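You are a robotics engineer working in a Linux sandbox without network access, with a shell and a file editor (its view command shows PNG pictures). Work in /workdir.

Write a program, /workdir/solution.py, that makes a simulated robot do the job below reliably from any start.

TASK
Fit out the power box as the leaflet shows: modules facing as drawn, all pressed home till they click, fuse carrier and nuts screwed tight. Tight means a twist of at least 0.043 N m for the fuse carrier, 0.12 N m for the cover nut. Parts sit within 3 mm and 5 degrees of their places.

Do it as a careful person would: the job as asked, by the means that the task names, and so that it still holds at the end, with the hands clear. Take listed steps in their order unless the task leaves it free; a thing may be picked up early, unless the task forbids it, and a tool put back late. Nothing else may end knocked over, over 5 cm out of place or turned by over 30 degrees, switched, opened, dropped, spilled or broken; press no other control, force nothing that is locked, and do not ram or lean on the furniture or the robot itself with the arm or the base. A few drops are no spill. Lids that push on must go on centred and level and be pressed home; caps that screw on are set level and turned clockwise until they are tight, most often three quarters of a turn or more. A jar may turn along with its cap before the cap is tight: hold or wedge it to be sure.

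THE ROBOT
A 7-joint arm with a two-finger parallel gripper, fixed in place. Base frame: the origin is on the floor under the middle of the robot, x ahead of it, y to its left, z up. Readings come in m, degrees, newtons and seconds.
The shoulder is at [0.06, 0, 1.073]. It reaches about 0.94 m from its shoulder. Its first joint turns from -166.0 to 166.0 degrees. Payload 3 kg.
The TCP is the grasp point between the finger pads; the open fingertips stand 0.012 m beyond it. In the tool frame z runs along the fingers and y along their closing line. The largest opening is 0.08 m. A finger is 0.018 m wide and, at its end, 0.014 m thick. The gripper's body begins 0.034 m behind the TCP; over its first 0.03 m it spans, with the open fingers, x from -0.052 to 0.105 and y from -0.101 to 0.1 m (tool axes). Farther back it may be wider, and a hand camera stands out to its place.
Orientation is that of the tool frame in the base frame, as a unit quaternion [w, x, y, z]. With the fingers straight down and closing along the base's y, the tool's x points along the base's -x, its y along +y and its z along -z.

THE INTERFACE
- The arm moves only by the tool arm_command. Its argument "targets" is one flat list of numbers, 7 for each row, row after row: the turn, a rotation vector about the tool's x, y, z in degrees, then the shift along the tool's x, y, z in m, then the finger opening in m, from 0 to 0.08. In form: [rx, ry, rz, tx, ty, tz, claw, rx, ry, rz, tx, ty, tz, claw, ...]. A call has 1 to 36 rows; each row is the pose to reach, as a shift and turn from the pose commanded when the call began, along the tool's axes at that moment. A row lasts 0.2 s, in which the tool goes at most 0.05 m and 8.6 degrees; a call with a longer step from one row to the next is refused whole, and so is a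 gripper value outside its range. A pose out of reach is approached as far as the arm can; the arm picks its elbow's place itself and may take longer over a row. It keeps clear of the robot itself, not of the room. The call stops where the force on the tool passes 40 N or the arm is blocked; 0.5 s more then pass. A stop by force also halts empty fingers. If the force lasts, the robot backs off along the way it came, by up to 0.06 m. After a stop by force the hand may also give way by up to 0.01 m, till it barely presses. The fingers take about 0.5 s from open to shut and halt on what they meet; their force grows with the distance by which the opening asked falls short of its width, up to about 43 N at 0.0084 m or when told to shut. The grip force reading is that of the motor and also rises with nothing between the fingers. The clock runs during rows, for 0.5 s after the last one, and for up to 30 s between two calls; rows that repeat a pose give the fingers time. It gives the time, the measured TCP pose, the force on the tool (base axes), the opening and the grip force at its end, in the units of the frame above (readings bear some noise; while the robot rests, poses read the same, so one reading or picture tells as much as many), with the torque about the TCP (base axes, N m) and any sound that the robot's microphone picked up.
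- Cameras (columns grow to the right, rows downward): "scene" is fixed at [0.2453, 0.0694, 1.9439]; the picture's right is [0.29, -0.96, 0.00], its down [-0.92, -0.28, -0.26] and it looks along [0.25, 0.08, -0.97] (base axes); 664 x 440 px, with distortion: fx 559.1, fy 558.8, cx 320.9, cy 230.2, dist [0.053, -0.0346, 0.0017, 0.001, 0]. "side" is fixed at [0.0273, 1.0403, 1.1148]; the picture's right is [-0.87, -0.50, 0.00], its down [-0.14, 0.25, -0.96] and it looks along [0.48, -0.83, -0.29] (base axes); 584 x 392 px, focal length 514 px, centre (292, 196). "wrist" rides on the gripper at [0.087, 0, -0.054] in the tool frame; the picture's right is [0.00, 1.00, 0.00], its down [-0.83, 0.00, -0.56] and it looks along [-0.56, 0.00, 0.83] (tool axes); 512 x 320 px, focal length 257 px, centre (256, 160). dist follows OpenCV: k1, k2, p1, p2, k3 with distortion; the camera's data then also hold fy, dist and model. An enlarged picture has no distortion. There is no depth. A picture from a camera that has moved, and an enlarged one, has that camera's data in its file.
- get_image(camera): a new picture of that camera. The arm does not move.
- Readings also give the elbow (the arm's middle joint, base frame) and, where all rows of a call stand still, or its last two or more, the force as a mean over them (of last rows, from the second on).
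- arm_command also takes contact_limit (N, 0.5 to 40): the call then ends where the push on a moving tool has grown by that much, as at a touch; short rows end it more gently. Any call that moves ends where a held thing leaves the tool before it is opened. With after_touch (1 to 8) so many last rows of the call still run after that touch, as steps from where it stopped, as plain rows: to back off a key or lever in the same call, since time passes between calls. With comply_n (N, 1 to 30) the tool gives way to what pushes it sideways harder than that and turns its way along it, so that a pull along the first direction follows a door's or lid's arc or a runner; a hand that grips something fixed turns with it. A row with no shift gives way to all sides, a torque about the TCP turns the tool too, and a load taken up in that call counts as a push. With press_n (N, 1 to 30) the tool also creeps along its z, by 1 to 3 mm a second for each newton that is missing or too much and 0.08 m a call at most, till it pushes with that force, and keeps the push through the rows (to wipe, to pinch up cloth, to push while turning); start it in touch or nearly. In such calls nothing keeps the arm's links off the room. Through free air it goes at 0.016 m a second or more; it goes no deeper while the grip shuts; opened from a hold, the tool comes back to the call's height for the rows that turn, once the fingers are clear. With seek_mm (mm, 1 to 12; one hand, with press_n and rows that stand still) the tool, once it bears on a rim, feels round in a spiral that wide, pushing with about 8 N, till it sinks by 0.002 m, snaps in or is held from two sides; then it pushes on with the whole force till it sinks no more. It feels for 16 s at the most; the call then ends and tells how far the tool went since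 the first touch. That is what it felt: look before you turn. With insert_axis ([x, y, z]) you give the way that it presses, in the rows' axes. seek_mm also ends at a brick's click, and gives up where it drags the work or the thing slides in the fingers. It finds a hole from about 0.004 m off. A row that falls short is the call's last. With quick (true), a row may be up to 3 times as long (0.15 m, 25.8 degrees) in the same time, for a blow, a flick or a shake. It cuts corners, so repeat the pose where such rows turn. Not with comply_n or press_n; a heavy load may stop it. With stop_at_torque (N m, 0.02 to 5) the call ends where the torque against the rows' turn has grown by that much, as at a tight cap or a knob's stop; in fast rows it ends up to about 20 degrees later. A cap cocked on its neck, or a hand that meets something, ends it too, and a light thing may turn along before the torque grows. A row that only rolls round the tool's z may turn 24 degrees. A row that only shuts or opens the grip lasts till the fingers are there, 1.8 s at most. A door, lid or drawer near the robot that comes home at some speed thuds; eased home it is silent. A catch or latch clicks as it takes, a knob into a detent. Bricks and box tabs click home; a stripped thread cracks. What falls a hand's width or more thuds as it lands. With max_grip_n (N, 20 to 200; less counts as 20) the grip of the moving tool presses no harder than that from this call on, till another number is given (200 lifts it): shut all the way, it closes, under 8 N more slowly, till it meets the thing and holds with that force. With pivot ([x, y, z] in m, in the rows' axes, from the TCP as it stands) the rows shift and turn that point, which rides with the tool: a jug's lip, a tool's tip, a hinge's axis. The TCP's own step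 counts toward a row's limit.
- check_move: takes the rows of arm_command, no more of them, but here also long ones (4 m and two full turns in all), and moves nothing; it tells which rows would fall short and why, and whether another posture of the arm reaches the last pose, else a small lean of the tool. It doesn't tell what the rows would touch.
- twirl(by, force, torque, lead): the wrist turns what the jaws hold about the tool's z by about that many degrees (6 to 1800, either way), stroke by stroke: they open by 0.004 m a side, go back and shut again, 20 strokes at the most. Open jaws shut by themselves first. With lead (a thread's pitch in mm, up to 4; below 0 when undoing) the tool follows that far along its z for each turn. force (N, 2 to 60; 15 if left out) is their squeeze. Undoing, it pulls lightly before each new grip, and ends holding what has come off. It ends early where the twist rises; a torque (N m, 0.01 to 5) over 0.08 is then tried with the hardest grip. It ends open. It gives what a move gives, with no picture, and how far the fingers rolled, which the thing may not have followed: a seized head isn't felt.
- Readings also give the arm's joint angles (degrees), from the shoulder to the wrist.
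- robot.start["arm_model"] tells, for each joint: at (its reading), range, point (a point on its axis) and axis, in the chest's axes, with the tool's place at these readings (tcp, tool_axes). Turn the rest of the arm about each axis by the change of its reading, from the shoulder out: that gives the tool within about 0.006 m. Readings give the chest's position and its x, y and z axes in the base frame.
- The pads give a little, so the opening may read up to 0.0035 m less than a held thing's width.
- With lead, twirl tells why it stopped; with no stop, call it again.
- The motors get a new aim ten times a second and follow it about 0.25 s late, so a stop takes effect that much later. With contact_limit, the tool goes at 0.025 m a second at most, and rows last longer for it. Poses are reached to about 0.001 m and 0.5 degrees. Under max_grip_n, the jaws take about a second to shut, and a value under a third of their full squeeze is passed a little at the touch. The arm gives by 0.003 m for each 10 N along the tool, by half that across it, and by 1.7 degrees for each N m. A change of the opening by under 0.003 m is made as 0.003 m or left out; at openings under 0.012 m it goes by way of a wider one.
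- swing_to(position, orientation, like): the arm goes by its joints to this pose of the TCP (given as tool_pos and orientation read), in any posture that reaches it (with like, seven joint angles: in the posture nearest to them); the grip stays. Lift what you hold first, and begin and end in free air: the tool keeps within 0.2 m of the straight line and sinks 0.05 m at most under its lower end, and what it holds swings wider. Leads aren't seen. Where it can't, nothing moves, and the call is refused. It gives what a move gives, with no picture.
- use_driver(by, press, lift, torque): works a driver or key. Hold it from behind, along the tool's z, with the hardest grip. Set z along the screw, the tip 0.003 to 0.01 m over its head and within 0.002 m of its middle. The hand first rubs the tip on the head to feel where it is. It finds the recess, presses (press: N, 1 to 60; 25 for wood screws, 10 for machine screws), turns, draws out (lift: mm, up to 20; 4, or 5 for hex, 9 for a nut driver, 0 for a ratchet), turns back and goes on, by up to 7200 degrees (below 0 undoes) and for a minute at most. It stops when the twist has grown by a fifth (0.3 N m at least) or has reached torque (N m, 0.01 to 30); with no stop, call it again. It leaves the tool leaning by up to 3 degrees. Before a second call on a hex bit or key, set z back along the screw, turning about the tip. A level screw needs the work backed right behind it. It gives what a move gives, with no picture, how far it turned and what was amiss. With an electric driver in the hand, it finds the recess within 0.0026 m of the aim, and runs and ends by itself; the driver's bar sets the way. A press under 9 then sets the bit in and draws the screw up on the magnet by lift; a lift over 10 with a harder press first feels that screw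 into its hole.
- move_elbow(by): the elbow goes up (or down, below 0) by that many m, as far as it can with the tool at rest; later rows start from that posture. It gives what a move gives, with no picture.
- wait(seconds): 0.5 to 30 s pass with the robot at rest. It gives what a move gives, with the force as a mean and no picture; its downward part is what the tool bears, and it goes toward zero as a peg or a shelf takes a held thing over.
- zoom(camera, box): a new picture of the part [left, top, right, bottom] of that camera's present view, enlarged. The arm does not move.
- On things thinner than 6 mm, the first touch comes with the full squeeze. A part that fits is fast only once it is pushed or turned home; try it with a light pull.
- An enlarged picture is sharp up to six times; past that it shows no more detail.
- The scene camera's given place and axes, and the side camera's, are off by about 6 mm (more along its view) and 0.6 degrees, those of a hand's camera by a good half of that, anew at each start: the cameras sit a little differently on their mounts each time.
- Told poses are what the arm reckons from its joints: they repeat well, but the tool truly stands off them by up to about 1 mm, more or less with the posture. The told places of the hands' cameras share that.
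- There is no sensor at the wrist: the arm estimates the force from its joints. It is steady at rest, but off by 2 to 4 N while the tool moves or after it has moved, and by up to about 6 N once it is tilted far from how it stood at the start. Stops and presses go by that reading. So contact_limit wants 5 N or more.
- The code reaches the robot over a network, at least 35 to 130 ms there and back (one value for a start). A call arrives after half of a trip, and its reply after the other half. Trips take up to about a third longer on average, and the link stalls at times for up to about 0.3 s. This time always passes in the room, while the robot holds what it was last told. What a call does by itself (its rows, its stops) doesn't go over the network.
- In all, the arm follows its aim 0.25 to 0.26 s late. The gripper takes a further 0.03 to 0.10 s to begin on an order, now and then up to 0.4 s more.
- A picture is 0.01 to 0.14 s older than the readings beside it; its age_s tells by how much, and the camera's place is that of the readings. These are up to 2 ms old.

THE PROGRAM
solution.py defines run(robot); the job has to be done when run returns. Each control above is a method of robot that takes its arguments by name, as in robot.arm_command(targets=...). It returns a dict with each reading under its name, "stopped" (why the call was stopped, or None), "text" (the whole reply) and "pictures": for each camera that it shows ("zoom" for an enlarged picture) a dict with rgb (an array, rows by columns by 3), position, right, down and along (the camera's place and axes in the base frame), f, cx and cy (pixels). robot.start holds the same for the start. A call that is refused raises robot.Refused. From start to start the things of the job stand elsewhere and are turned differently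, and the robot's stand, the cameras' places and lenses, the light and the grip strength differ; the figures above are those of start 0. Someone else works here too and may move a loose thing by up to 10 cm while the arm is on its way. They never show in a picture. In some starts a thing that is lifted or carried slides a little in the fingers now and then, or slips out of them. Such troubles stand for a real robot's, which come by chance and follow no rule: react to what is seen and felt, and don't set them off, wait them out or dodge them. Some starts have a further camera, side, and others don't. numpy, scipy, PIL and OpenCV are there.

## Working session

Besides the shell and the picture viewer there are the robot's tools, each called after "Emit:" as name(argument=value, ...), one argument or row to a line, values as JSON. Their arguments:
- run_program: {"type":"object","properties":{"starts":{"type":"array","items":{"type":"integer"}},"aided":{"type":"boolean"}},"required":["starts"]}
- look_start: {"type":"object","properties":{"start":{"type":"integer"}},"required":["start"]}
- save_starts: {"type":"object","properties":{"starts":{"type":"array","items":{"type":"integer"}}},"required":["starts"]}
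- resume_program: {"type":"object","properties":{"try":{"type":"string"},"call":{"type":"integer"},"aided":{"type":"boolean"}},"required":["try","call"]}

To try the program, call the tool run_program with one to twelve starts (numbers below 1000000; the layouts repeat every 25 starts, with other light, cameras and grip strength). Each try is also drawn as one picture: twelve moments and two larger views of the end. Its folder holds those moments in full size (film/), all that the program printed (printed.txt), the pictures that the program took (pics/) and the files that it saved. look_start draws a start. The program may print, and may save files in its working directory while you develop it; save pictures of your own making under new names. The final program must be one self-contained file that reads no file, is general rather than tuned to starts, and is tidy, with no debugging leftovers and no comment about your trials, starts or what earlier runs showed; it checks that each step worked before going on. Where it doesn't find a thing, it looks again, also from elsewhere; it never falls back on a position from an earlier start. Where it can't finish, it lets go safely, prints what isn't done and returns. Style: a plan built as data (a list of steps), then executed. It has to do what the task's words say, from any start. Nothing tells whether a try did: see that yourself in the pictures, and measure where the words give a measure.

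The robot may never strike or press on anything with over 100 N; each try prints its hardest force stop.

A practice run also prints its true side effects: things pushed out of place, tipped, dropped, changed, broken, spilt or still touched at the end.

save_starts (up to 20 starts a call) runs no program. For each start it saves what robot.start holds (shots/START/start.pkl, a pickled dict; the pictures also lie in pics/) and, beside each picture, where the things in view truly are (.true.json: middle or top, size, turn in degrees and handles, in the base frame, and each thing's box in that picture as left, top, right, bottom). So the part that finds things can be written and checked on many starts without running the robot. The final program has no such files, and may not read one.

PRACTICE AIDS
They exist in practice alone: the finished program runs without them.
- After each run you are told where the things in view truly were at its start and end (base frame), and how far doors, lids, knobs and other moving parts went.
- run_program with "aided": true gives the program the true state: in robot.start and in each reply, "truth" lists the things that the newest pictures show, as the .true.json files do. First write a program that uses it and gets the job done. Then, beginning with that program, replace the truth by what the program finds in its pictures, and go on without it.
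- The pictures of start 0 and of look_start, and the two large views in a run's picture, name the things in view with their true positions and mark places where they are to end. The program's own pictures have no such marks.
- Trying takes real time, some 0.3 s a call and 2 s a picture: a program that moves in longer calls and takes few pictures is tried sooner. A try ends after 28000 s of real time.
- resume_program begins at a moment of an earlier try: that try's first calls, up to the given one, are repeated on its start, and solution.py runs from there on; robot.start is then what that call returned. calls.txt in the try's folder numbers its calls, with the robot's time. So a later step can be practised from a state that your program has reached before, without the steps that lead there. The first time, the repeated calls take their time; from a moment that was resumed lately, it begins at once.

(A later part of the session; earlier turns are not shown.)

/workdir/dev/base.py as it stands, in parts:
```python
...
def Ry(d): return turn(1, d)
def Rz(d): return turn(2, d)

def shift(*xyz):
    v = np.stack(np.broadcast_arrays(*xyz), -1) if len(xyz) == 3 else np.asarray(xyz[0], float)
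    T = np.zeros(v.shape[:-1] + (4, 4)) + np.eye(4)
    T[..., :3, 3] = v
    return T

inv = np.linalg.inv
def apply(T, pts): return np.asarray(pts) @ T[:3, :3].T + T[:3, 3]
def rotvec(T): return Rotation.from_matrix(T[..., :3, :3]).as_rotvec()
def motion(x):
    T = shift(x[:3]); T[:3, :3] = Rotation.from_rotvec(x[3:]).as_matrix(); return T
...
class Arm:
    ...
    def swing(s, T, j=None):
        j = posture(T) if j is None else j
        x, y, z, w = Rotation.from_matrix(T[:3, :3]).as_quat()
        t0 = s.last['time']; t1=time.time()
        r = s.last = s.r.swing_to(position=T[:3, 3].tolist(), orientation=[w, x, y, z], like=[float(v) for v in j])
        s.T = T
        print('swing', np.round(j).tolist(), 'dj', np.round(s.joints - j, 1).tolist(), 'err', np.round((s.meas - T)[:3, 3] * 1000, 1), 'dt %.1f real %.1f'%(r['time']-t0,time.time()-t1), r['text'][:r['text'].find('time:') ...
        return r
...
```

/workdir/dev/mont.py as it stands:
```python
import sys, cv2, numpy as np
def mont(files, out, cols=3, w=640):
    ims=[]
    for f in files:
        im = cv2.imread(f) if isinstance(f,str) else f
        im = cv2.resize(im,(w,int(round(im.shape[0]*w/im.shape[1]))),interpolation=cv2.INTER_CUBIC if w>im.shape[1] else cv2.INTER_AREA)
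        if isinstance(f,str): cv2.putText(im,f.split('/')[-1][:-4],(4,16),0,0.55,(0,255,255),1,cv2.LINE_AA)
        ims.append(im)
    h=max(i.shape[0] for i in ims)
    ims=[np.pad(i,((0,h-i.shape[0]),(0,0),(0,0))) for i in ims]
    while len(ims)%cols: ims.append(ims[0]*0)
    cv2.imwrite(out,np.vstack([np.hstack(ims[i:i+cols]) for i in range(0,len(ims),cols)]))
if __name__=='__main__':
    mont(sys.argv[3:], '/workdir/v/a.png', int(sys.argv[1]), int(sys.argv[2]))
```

View /workdir/v/b.png

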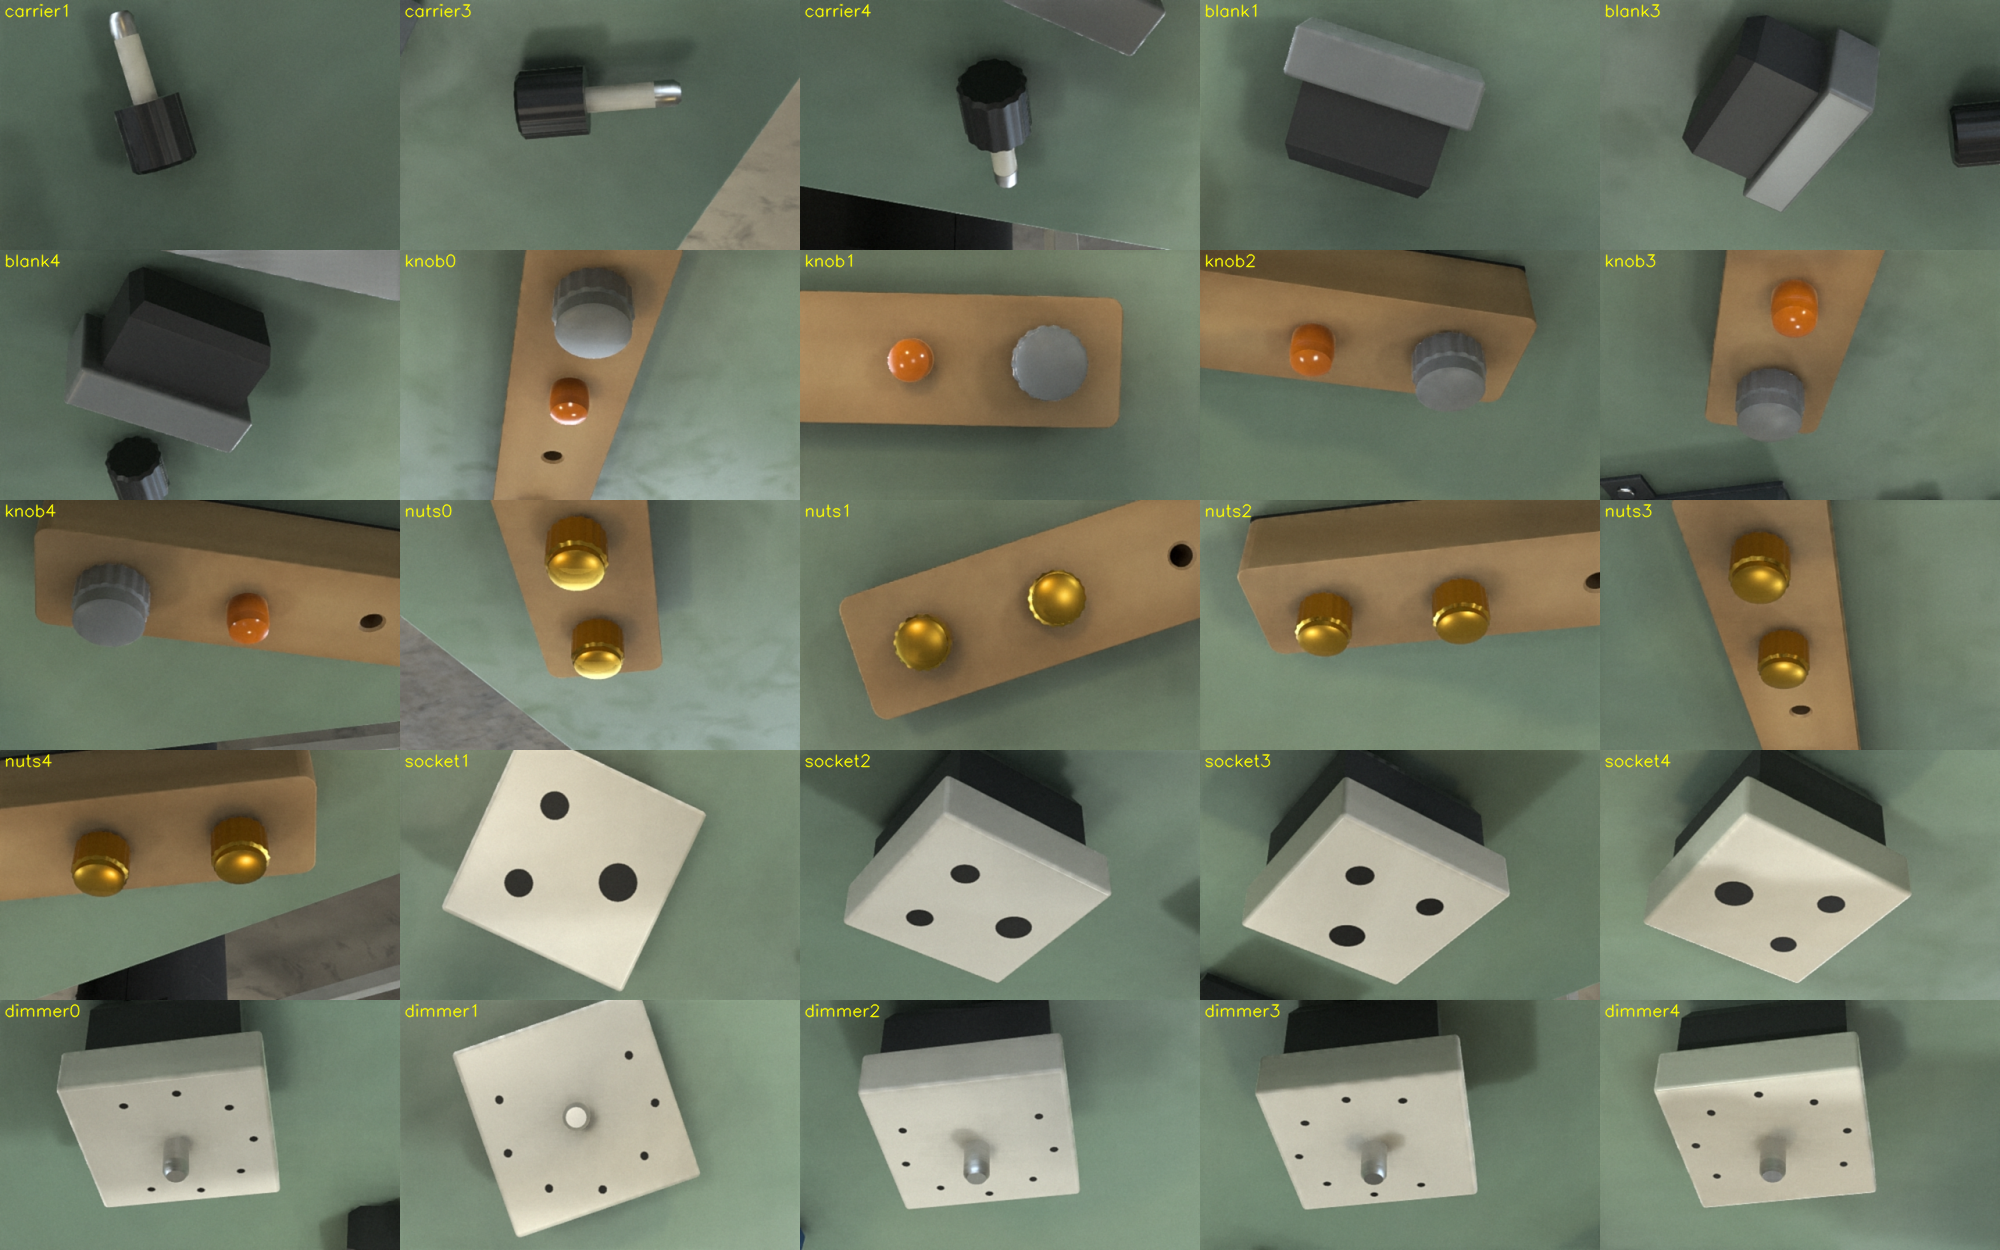

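View /workdir/v/a.png

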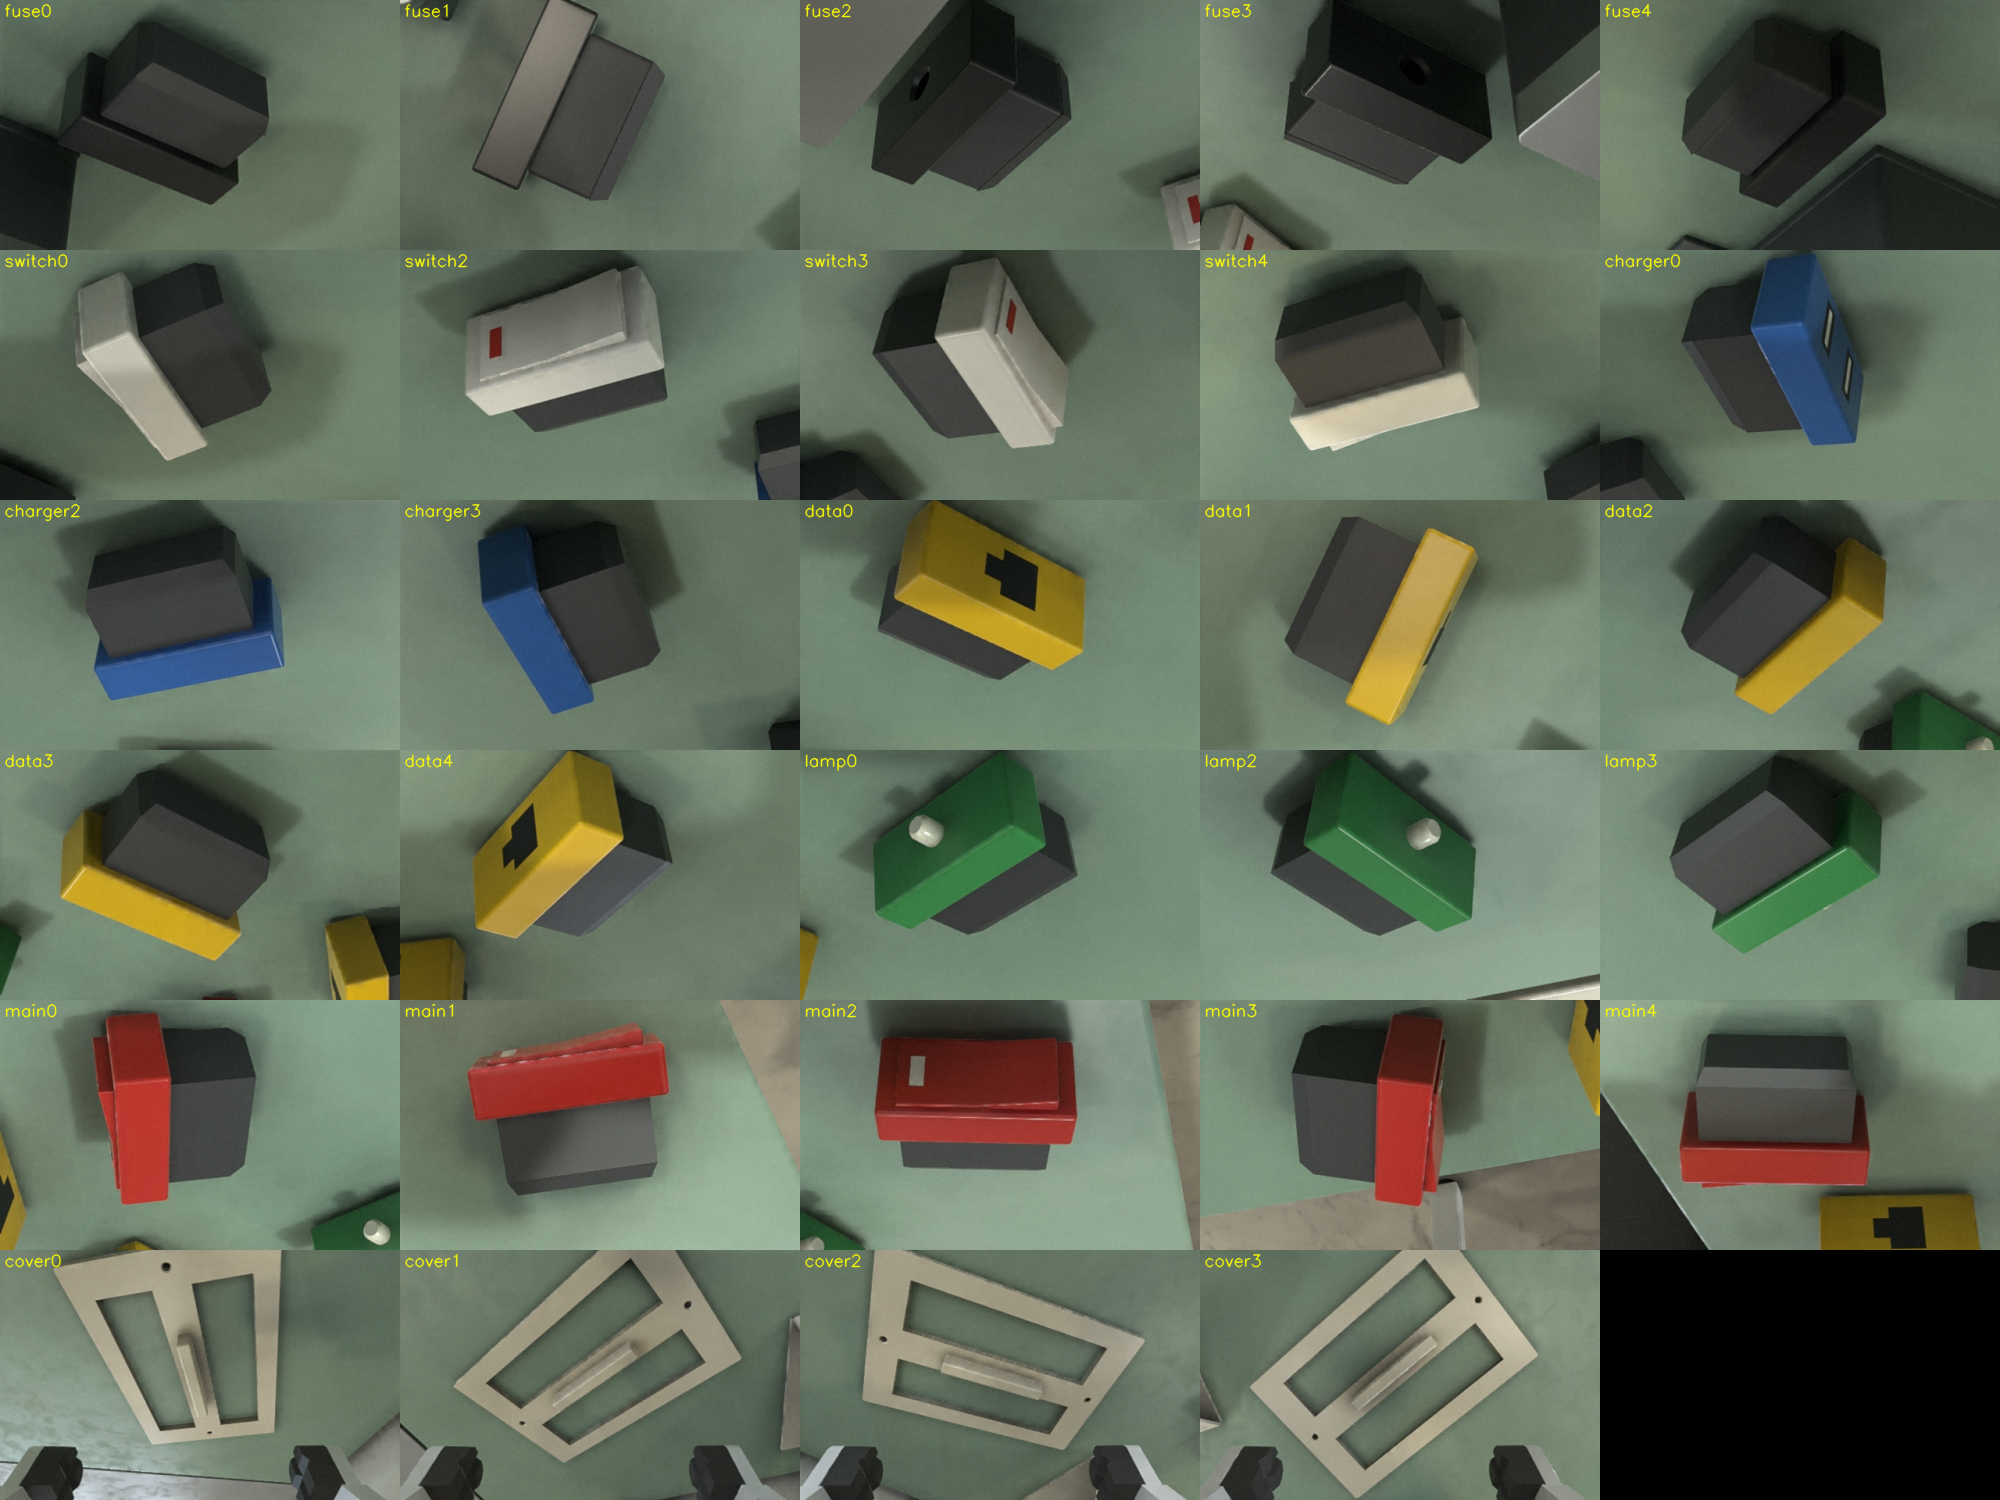

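```bash
cd /workdir; cat > dev/vis.py <<'EOF'
class View:
    def __init__(self, picture, mount=np.eye(4)):
        self.rgb = picture["rgb"]
        self.f, self.centre = picture["f"], np.array([picture["cx"], picture["cy"]]) - 0.5
        self.told = shift(picture["position"])
        self.told[:3, :3] = Rotation.from_matrix(np.c_[picture["right"], picture["down"], picture["along"]]).as_matrix()
        self.pose = self.told @ mount
        self.image = cv2.GaussianBlur(np.sqrt(self.rgb.astype(np.float32) + 8), (0, 0), 0.8)

    def project(self, points):
        p = apply(inv(self.pose), points)
        return p[..., :2] / np.maximum(p[..., 2:], 1e-3) * self.f + self.centre

    def ground(self, pixels, z):
        xy = (np.asarray(pixels, float) - self.centre) / self.f
        rays = np.concatenate([xy, np.ones_like(xy[..., :1])], -1) @ self.pose[:3, :3].T
        return self.pose[:3, 3] + rays * (z - self.pose[2, 3]) / rays[..., 2:]

    def inside(self, pixels, border=1):
        return ((pixels > border) & (pixels < np.array(self.rgb.shape[1::-1]) - 1 - border)).all(-1)


def sample(image, pixels):
    p = np.asarray(pixels, np.float32)
    flat = p.reshape(len(p), -1, 2)
    return cv2.remap(image, flat, None, cv2.INTER_LINEAR, borderMode=cv2.BORDER_REPLICATE).reshape(p.shape[:-1] + image.shape[2:])

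def unit(v): return v / (np.linalg.norm(v, axis=-1, keepdims=True) + 1e-12)

def rect(w, l, z, x=0, y=0):
    return np.array([[x + a * w / 2, y + b * l / 2, z] for a, b in ((-1, -1), (1, -1), (1, 1), (-1, 1))])

def disc(d, z, x=0, y=0, n=24):
    a = np.arange(n) * 2 * np.pi / n
    return np.c_[x + d / 2 * np.cos(a), y + d / 2 * np.sin(a), np.full(n, z)]

class Solid:
    """A convex piece lofted through rings (mm, bottom first); a single ring is a flat marking."""
    def __init__(self, paint, *rings, rounding=0.0):
        self.paint, self.rounding = paint, rounding / 1000
        rings = np.array(rings, float) / 1000
        self.points = rings.reshape(-1, 3)
        ahead = np.roll(rings, -1, 1)
        caps = unit(np.cross(rings[[0, -1], 1] - rings[[0, -1], 0], rings[[0, -1], 2] - rings[[0, -1], 1]))
        n = rings.shape[1]
        self.flat = len(rings) == 1
        sides = unit(np.cross(ahead[:-1] - rings[:-1], rings[1:] - rings[:-1]))
        bands = np.concatenate([np.tile(caps[0] if self.flat else -caps[0], (1, n, 1)), sides, np.tile(caps[1], (1, n, 1))])
        self.edges = np.concatenate([np.stack([rings, ahead, bands[:-1], bands[1:]], 2).reshape(-1, 4, 3),
                                     np.stack([rings[:-1], rings[1:], sides, np.roll(sides, 1, 1)], 2).reshape(-1, 4, 3)])
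        self.normals = np.vstack([-caps[0], caps[1], sides.reshape(-1, 3)])
        self.offsets = (self.normals @ self.points.T).max(1) + self.rounding

    def hides(self, eye, points, slack=0.0004):
        gap = self.offsets - slack - self.normals @ eye
        rate = (points - eye) @ self.normals.T
        t = gap / np.where(abs(rate) < 1e-12, 1e-12, rate)
        enter, leave = np.where(rate < 0, t, 0).max(1), np.where(rate >= 0, t, 1).min(1)
        return enter < np.minimum(leave, 1)


def outline(solids, pose, view, screens=(), spacing=5):
    """Points on the visible edges of a model (its own frame), with their normals in the picture."""
    eye = apply(inv(pose), view.pose[:3, 3])
    points, along, tags = [], [], []
    for index, s in enumerate(solids):
        a, b, n1, n2 = s.edges.transpose(1, 0, 2)
        ray = unit(eye - a)
        f1, f2 = (n1 * ray).sum(1), (n2 * ray).sum(1)
        rim = (f1 > 0) != (f2 > 0)
        keep = rim | ((np.minimum(f1, f2) > 0.1) & (s.flat | ((n1 * n2).sum(1) < 0.6)))
        out = unit(np.where(rim[:, None], n1 * abs(f2)[:, None] + n2 * abs(f1)[:, None], n1 + n2)) * s.rounding
        length = np.linalg.norm(view.project(apply(pose, a)) - view.project(apply(pose, b)), axis=1)
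        count = np.where(keep, np.clip(np.round(length / spacing), 1, 80), 0).astype(int)
        i = np.repeat(np.arange(len(a)), count)
        t = (np.arange(len(i)) - np.repeat(np.cumsum(count) - count, count) + 0.5) / count[i]
        points.append(a[i] + t[:, None] * (b - a)[i] + out[i])
        along.append(unit(b - a)[i])
        tags.append(np.c_[np.full(len(i), index), i, t, rim[i]])
    points, along, tags = np.vstack(points), np.vstack(along), np.vstack(tags)
    pixels = view.project(apply(pose, points))
    seen = view.inside(pixels, 3)
    for k, s in enumerate(solids):
        if not s.flat:
            seen &= ~s.hides(eye, points) | (tags[:, 0] == k)
    for s, where in screens:
        seen &= ~s.hides(apply(inv(where), view.pose[:3, 3]), apply(inv(where) @ pose, points))
    tangent = unit(view.project(apply(pose, points + 1e-4 * along)) - pixels)
    return points[seen], pixels[seen], (tangent[:, ::-1] * [1, -1])[seen], tags[seen]


def find_edges(view, pixels, normals, reach):
    """The nearest clear colour step along each normal: its offset (px) and how clear it is (0 to 1)."""
    steps = np.arange(-int(reach) - 2, int(reach) + 3)
    line = pixels[:, None] + normals[:, None] * steps[:, None]
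    side = (normals[:, ::-1] * [1.5, -1.5])[:, None]
    profile = (sample(view.image, line - side) + sample(view.image, line) + sample(view.image, line + side)) / 3
    slope = np.linalg.norm(profile[:, 2:] - profile[:, :-2], axis=2)
    left, mid, right = slope[:, :-2], slope[:, 1:-1], slope[:, 2:]
    clear = mid ** 2 / (mid ** 2 + 0.6 ** 2) * ((mid >= left) & (mid > right))
    k = (clear * np.sqrt(mid) * np.exp(-0.7 * (steps[2:-2] / reach) ** 2)).argmax(1)
    left, mid, right, clear = (v[np.arange(len(k)), k] for v in (left, mid, right, clear))
    return steps[2:-2][k] + np.clip(0.5 * (right - left) / np.maximum(2 * mid - left - right, 1e-6), -0.5, 0.5), clear


def refine(solids, pose, view, spread, reaches=(12, 8, 5, 3, 2), screens=()):
    """Fit a model's pose to the edges in a view. spread: how far each of its six freedoms may go."""
    start, x = pose, np.zeros(6)
    spread = np.asarray(spread, float)
    for reach in reaches:
        points, pixels, normals, _ = outline(solids, pose, view, screens)
        if len(points) < 12:
            return pose, 0.0
        offset, clear = find_edges(view, pixels, normals, reach)
        J = np.stack([((view.project(apply(start @ motion(x + d), points)) - pixels) * normals).sum(1) / 1e-5 for d in np.eye(6) * 1e-5], 1)
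        dx = np.zeros(6)
        for scale in (1, 0.6, 0.35, 0.25):
            w = clear / (1 + ((offset - J @ dx) / max(scale * reach, 0.6)) ** 2) ** 2 / 4
            dx = np.linalg.solve((J.T * w) @ J + np.diag(spread ** -2), (J.T * w) @ offset - x / spread ** 2)
        x += dx
        pose = start @ motion(x)
    return pose, float(np.mean(clear * (abs(offset - J @ dx) < 1.5)))
EOF
cat > dev/tools.py <<'EOF'
import sys, os, glob, json
sys.path.insert(0,'/workdir/dev')
from mont import mont
def load(f): return pickle.load(open(f,'rb'))
def draw(view, items, scale=2, screens=()):
    im = cv2.resize(view.rgb[:,:,::-1], None, fx=scale, fy=scale, interpolation=cv2.INTER_CUBIC)
    for solids, pose in items:
        _, px, _, _ = outline(solids, pose, view, screens, spacing=4)
        for p in (px+0.5)*scale-0.5: cv2.circle(im, tuple(np.round(p*16).astype(int)), 14, (255,0,255), -1, cv2.LINE_AA, 4)
    return im
def xyzy(T): return np.r_[np.round(T[:3,3]*1000,2), np.round(Rotation.from_matrix(T[:3,:3]).as_euler('ZYX',degrees=True),2)].tolist()
np.set_printoptions(suppress=True, linewidth=200, precision=3)
EOF
cat > dev/m1.py <<'EOF'
for f in ('base','vis','tools'): exec(open(f'/workdir/dev/{f}.py').read())
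for k in (0,1,4,7):
    v=View(load(f'/workdir/runs/006_start0/box{k}.pkl'))
    g=v.rgb.mean(2); m=(g<55).astype(np.uint8)
    cs,_=cv2.findContours(m,cv2.RETR_EXTERNAL,cv2.CHAIN_APPROX_NONE)
    out=[]
    for c in cs:
        if cv2.contourArea(c)<150: continue
        P=v.ground(c[:,0],0.775)[:,:2]
        out.append(np.r_[P.min(0)+P.max(0),2*np.ptp(P,axis=0)]*500)
    print(k); print(np.array(sorted(out,key=lambda r:(round(r[0]/60),r[1]))).round(1))
EOF
python3 dev/m1.py
```

```text
0
[[ 502.8    8.    37.6   18.1]
 [ 502.7   32.5   37.6   18. ]
 [ 502.7   57.    37.6   18.3]
 [ 502.6   81.3   37.6   17.9]
 [ 502.6  105.5   37.6   18.1]
 [ 502.6  129.8   37.6   17.8]
 [ 502.5  154.    37.6   17.7]
 [ 502.5  178.2   37.6   17.6]
 [ 585.2   20.1   36.3   42. ]
 [ 585.2   56.8   36.2   17.5]
 [ 585.1   93.2   36.3   41.7]
 [ 585.   129.7   36.2   17.4]
 [ 584.9  166.    36.3   41.5]
 [ 607.4  237.8   54.    31.5]
 [ 734.1 -118.    96.7  100.6]
 [ 732.2  248.7   97.6  104.8]]
1
[[496.4   7.5  37.6  17.4]
 [496.5  32.   37.5  17.4]
 [496.3  56.3  36.8  17.4]
 [496.3  80.8  36.8  17.1]
 [496.4 105.1  36.8  17. ]
 [496.5 129.4  36.8  17.2]
 [496.6 153.6  36.8  17.3]
 [496.7 177.7  36.8  17.3]
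 [579.2  19.9  37.7  41.9]
 [579.   56.4  37.1  17.3]
 [579.1  93.   37.2  41.6]
 [579.2 129.6  37.1  16.8]
 [578.9 165.9  37.8  41.4]
 [621.2 228.4  44.9  27.9]
 [673.  -66.5  47.9  64.6]
 [673.  216.3  49.4  59.3]]
4
[[438.4 -19.9  66.2  61.8]
 [434.   43.7  30.9  41.5]
 [502.8  21.3  38.4  18.3]
 [502.7  45.6  38.3  18.2]
 [502.5  69.8  38.5  18.4]
 [502.4  94.   38.6  18.6]
 [502.4 118.4  38.6  18.6]
 [502.2 142.7  38.6  18.6]
 [502.3 167.1  38.3  18.1]
 [502.1 191.5  38.   17.9]
 [489.8 281.8  60.2  78. ]
 [584.9  33.5  37.7  41.8]
 [584.8  69.9  37.4  17.5]
 [584.6 106.4  37.9  41.9]
 [584.7 142.8  37.7  17.7]
 [584.6 179.4  37.7  42. ]
 [636.6 237.   42.   13.6]]
7
[[429.   20.8  34.3  44.8]
 [408.9 248.7  87.2  98.2]
 [506.7  17.1  38.2  17.7]
 [506.7  41.5  37.6  17.5]
 [506.8  65.7  37.4  17.1]
 [506.8  90.   37.3  16.3]
 [506.9 114.6  37.2  16.1]
 [506.9 138.5  37.   15.4]
 [506.9 163.   36.9  15.7]
 [506.9 186.6  36.7  14.5]
 [589.2  29.2  37.7  41.3]
 [589.4  66.1  36.8  17.1]
 [589.4 102.7  36.7  40.8]
 [589.4 139.2  36.8  15.5]
 [589.4 174.   36.7  36.2]
 [645.  213.1  18.8  24.1]
 [782.1 241.9 100.3 106.8]]
```

```bash
cd /workdir; cat > dev/m2.py <<'EOF'
for f in ('base','vis','tools'): exec(open(f'/workdir/dev/{f}.py').read())
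from scipy.optimize import least_squares
def boxmodel(p):
    pitch,sw,sl,row,W,L,bw=p
    S=[Solid('top',rect(W,L,0))]
    for i in range(8): S.append(Solid('slot',rect(sw,sl,0,(i-3.5)*pitch,-row)))
    for x,w in ((-3,bw),(-1.5,sw),(0,bw),(1.5,sw),(3,bw)): S.append(Solid('slot',rect(w,sl,0,x*pitch,row)))
    return S
views=[View(load(f'/workdir/runs/006_start0/box{k}.pkl')) for k in range(9)]
p=np.array([23.1,17,35.6,39.2,244,164,40.])
B=shift(.541,.096,.786)@Rz(-90)
def per_view(p,Bs,reaches):
    S=boxmodel(p); out=[]
    for v,B in zip(views,Bs):
        T,q=refine(S,B,v,[.01]*3+[.05]*3,reaches); out.append(T)
    return out
def init(v):
    S=boxmodel(p); best=None
    for dx in np.arange(-8,9,4):
        for dy in np.arange(-8,9,4):
            T,q=refine(S,B@shift(dx/1e3,dy/1e3,0),v,[.01]*3+[.02]*3,(5,3,2))
            if best is None or q>best[0]: best=q,T
    return best
Bs=[]
for v in views:
    q,T=init(v); Bs.append(T); print(round(q,2),xyzy(T))
for it in range(3):
    S=boxmodel(p); obs=[]
    for v,T in zip(views,Bs):
        pts,px,n,tags=outline(S,T,v); off,c=find_edges(v,px,n,4 if it==0 else 2); obs.append((tags,px+n*off[:,None],n,c))
    def res(x):
        S=boxmodel(np.r_[23,x[:6]]); r=[]
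        E=np.array([s.edges for s in S])
        for i,(v,T,(tags,px,n,c)) in enumerate(zip(views,Bs,obs)):
            e=E[tags[:,0].astype(int),tags[:,1].astype(int)]; P=e[:,0]+tags[:,2:3]*(e[:,1]-e[:,0])
            r.append(((v.project(apply(T@motion(x[6+6*i:12+6*i]),P))-px)*n).sum(1)*c)
        return np.concatenate(r)
    o=least_squares(res,np.r_[p[1:],np.zeros(6*len(views))],loss='cauchy',f_scale=0.4,x_scale='jac')
    p=np.r_[23,o.x[:6]]; Bs=[T@motion(o.x[6+6*i:12+6*i]) for i,T in enumerate(Bs)]; print(p,np.median(abs(o.fun)))
rel=[inv(v.pose)@T for v,T in zip(views,Bs)]
def he(x,fix):
    Bx=B@motion(x[6:12]); r=[]
    for v,C in zip(views,rel):
        C=C.copy(); C[:3,3]*=1+(0 if fix else x[12])
        D=inv(Bx)@v.told@motion(x[:6])@C; r+=list(D[:3,3]*1000)+list(rotvec(D)*250)
    return np.array(r)
for fix in (0,1):
    o=least_squares(he,np.zeros(13),args=(fix,)); print('mount',o.x[:3]*1000,np.degrees(o.x[3:6]),'box',xyzy(B@motion(o.x[6:12])),'scale',o.x[12]); print(o.fun.reshape(-1,6))
pickle.dump((motion(o.x[:6]),B@motion(o.x[6:12])),open('/workdir/dev/cal0.pkl','wb'))
mont([draw(v,[(boxmodel(p),T)]) for v,T in zip(views,Bs)][:4],'/workdir/v/a.png',2,1000)
EOF
python3 dev/m2.py
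```

```text
0.91 [537.26, 93.26, 786.52, -90.04, -0.49, 0.21]
0.97 [538.26, 92.96, 788.94, -89.86, -0.65, 0.27]
0.97 [545.75, 92.07, 786.96, -90.11, -0.26, 0.47]
0.95 [550.59, 98.76, 788.45, -89.93, 0.14, 0.44]
0.9 [548.64, 104.98, 788.51, -89.93, 0.26, -0.07]
0.94 [534.67, 100.45, 787.44, -89.95, -0.42, -0.27]
0.95 [536.49, 103.25, 788.84, -89.91, -0.41, -0.54]
0.97 [549.2, 94.45, 785.98, -90.16, -0.0, 0.45]
0.95 [536.62, 104.97, 787.11, -90.09, -0.15, -0.52]
[ 23.     17.175  36.21   38.977 243.296 163.231  40.185] 0.10312705738730901
[ 23.     17.203  36.219  38.983 243.313 163.219  40.21 ] 0.0891900225269516
[ 23.     17.207  36.221  38.983 243.317 163.218  40.214] 0.0897237032046983
mount [ 3.79   3.718 38.991] [0.099 0.441 0.182] box [546.83, 98.41, 784.32, -90.02, -0.13, -0.05] scale -0.1303739831286659
[[-0.132 -0.015  0.075  0.179  0.474  0.251]
 [ 0.074 -0.227 -0.072  0.671 -0.239  0.022]
 [-0.114 -0.038 -0.048 -0.095 -0.158 -0.064]
 [ 0.079  0.087 -0.069  0.115 -0.036 -0.03 ]
 [-0.152 -0.021  0.26  -0.092 -0.406  0.116]
 [ 0.138 -0.021 -0.026 -0.429  0.291 -0.023]
 [ 0.171  0.056 -0.179  0.074 -0.209 -0.113]
 [ 0.04   0.056 -0.226 -0.008 -0.038 -0.105]
 [-0.104  0.124  0.285 -0.415  0.322 -0.055]]
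mount [4.377 4.328 4.427] [0.1   0.44  0.186] box [542.95, 99.44, 785.68, -90.02, -0.13, -0.05] scale 0.0
[[-0.111 -0.052  0.034  0.178  0.48   0.252]
 [ 0.086 -0.242 -0.111  0.67  -0.242  0.022]
 [-0.078 -0.066 -0.061 -0.099 -0.158 -0.064]
 [ 0.041  0.11  -0.032  0.116 -0.038 -0.03 ]
 [-0.087  0.091  0.251 -0.091 -0.408  0.116]
 [ 0.138 -0.     0.015 -0.426  0.293 -0.023]
 [ 0.252 -0.011 -0.193  0.072 -0.209 -0.114]
 [-0.098  0.016 -0.217 -0.014 -0.04  -0.104]
 [-0.143  0.154  0.315 -0.408  0.322 -0.055]]
```

View /workdir/v/a.png

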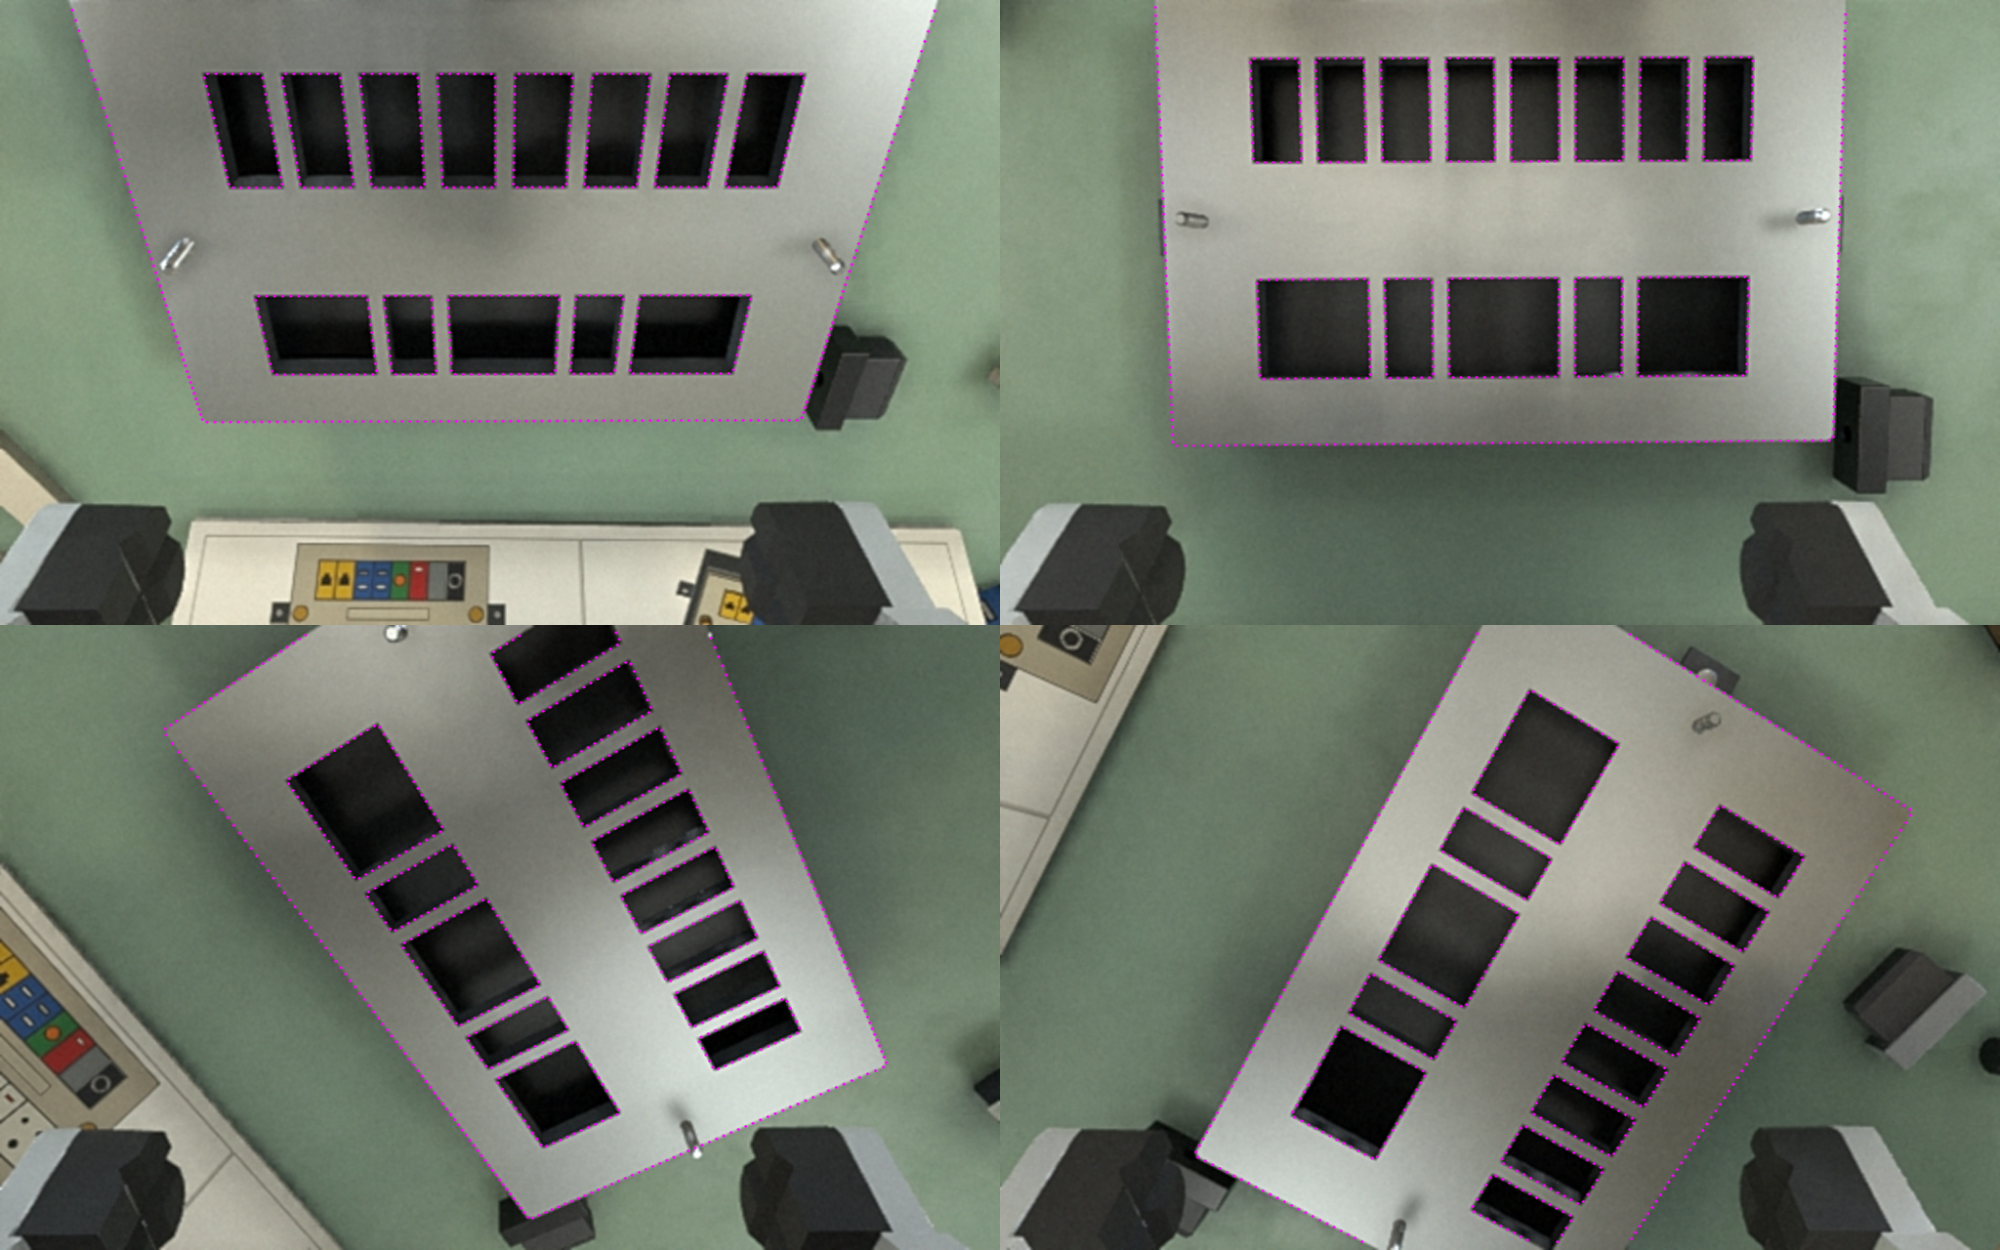

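```bash
cd /workdir; cat >> dev/tools.py <<'EOF'
from scipy.optimize import least_squares
def bundle(model, p, T, views, reaches=(10,6,4,3,2), free=None, prior=1.0, tspread=(.01,)*3+(.2,)*3):
    """fit shape parameters p (dict) + one pose + small per-view deviations"""
    names=list(free or p); p=dict(p); n=len(names); dev=np.zeros((len(views),3)); p0=dict(p); T0=T
    for reach in reaches:
        S=model(**p); obs=[]
        for v,d in zip(views,dev):
            Tv=shift(d)@T
            pts,px,nr,tags=outline(S,Tv,v); off,c=find_edges(v,px,nr,reach)
            E=[s.edges for s in S]
            base=np.array([E[int(a)][int(b),0]*(1-t)+E[int(a)][int(b),1]*t for a,b,t,_ in tags])
            rr=np.array([S[int(a)].rounding for a in tags[:,0]])
            obs.append((tags,px+nr*off[:,None],nr,c,(pts-base)/np.maximum(rr,1e-9)[:,None]))
        def res(x):
            S=model(**{**p,**dict(zip(names,x[:n]))}); r=[]
            E=np.concatenate([s.edges for s in S]); st=np.cumsum([0]+[len(s.edges) for s in S]); rr=np.array([s.rounding for s in S])
            for i,(v,(tags,px,nr,c,out)) in enumerate(zip(views,obs)):
                k=tags[:,0].astype(int); e=E[st[k]+tags[:,1].astype(int)]; P=e[:,0]+tags[:,2:3]*(e[:,1]-e[:,0])+out*rr[k][:,None]
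                r.append(((v.project(apply(shift(x[n+6+3*i:n+9+3*i])@T@motion(x[n:n+6]),P))-px)*nr).sum(1)*c)
            r=np.concatenate(r); s=max(reach/4,.5); r=r/np.sqrt(1+(r/s)**2)
            return np.r_[r,x[n+6:]/0.0003*2,(x[:n]-[p0[k] for k in names])/prior*.5,x[n:n+6]/np.array(tspread)]
        o=least_squares(res,np.r_[[p[k] for k in names],np.zeros(6),dev.ravel()],x_scale='jac',max_nfev=15)
        p.update(zip(names,o.x[:n].tolist())); T=T@motion(o.x[n:n+6]); dev=o.x[n+6:].reshape(-1,3)
    print({k:round(v,2) for k,v in p.items()}, xyzy(T), 'med %.2f'%np.median(abs(o.fun)), 'dev %.2f'%(abs(dev).max()*1000))
    return p,T,[shift(d)@T for d in dev]
EOF
cat > dev/m3.py <<'EOF'
for f in ('base','vis','tools'): exec(open(f'/workdir/dev/{f}.py').read())
mount,B=load('/workdir/dev/cal0.pkl')
def V(n): return [View(load(f),mount) for f in sorted(glob.glob(f'/workdir/runs/006_start0/{n}?.pkl'))]
def mod(w=22,l=45,h=10,r=.7,bw=16.5,bl=35.5,d=22,ch=4,cx=2,cy=2):
    return [Solid('plate',rect(w-2*r,l-2*r,r),rect(w-2*r,l-2*r,h-r),rounding=r),Solid('body',rect(bw-2*cx,bl-2*cy,-d),rect(bw,bl,ch-d),rect(bw,bl,0))]
P0=dict(w=22,l=45,h=10,r=.7,bw=16.5,bl=35.5,d=22,ch=4,cx=2,cy=2)
ims=[]
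for nm,c,yaw,tilt in [('blank',[0.401,0.034,.7505],-12,81),('data',[0.426,0.528,.7505],-60,81),('charger',[.609,.433,.7505],-114,81),('fuse',[.631,.26,.751],90,90),('socket',[.396,.306,.756],17,0),('dimmer',[.498,.424,.756],-27,0)]:
    views=V(nm); P=dict(P0)
    if tilt==0: P.update(w=45,bw=39.5)
    S=mod(**P); best=None
    for y in (np.arange(0,360,6) if tilt else [yaw]):
        T=shift(c)@Rz(y)@Ry(tilt)@shift(0,0,.006)
        T1,q=refine(S,T,views[1],[.002]*3+[.05]*3,(14,8,5,3))
        q=q+refine(S,T1,views[2],[.001]*3+[.01]*3,(8,5,3))[1]
        if best is None or q>best[0]: best=q,T1
    print(nm,round(best[0],2),end=' ')
    p,T,Ts=bundle(mod,P,best[1],views)
    print('   centre',apply(T,[0,0,-.006])*1000,'truth',c)
    ims+=[draw(v,[(mod(**p),t)]) for v,t in zip(views,Ts)][:3]
mont(ims,'/workdir/v/a.png',3,660)
EOF
python3 dev/m3.py
```

```text
blank 1.04 {'w': 21.52, 'l': 44.96, 'h': 10.17, 'r': 0.35, 'bw': 16.76, 'bl': 35.84, 'd': 21.75, 'ch': 4.0, 'cx': 1.79, 'cy': 1.85} [395.38, 34.9, 751.78, 169.25, 81.08, 1.17] med 0.08 dev 0.09
   centre [401.184  33.671 750.849] truth [0.401, 0.034, 0.7505]
data 0.83 {'w': 21.95, 'l': 44.9, 'h': 11.93, 'r': 0.94, 'bw': 16.91, 'bl': 35.85, 'd': 19.98, 'ch': 4.1, 'cx': 1.76, 'cy': 1.81} [423.55, 530.81, 751.37, 120.44, 80.9, 0.76] med 0.13 dev 0.18
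   centre [426.487 525.663 750.417] truth [0.426, 0.528, 0.7505]
charger 1.09 {'w': 20.91, 'l': 44.46, 'h': 10.09, 'r': -0.11, 'bw': 16.82, 'bl': 35.9, 'd': 20.04, 'ch': 4.09, 'cx': 1.75, 'cy': 1.84} [610.19, 436.23, 751.27, 66.18, 81.03, 0.23] med 0.09 dev 0.06
   centre [607.771 430.815 750.335] truth [0.609, 0.433, 0.7505]
fuse 1.18 {'w': 20.87, 'l': 44.36, 'h': 10.18, 'r': -0.28, 'bw': 15.69, 'bl': 35.66, 'd': 20.4, 'ch': 3.45, 'cx': 1.27, 'cy': 1.75} [631.02, 254.96, 751.4, -177.8, 89.86, -87.61] med 0.13 dev 0.18
   centre [631.037 260.963 751.403] truth [0.631, 0.26, 0.751]
socket 1.13 {'w': 44.8, 'l': 44.89, 'h': 9.72, 'r': 0.39, 'bw': 39.93, 'bl': 35.77, 'd': 21.95, 'ch': 3.83, 'cx': 1.8, 'cy': 1.67} [395.97, 305.8, 762.52, 17.14, 0.54, -0.29] med 0.08 dev 0.15
   centre [395.924 305.754 756.524] truth [0.396, 0.306, 0.756]
dimmer 1.61 {'w': 45.0, 'l': 45.0, 'h': 10.0, 'r': 0.69, 'bw': 39.63, 'bl': 35.85, 'd': 22.01, 'ch': 4.05, 'cx': 1.69, 'cy': 1.89} [497.73, 424.01, 762.68, -26.98, -0.02, -0.19] med 0.50 dev 0.05
   centre [497.726 423.993 756.676] truth [0.498, 0.424, 0.756]
```

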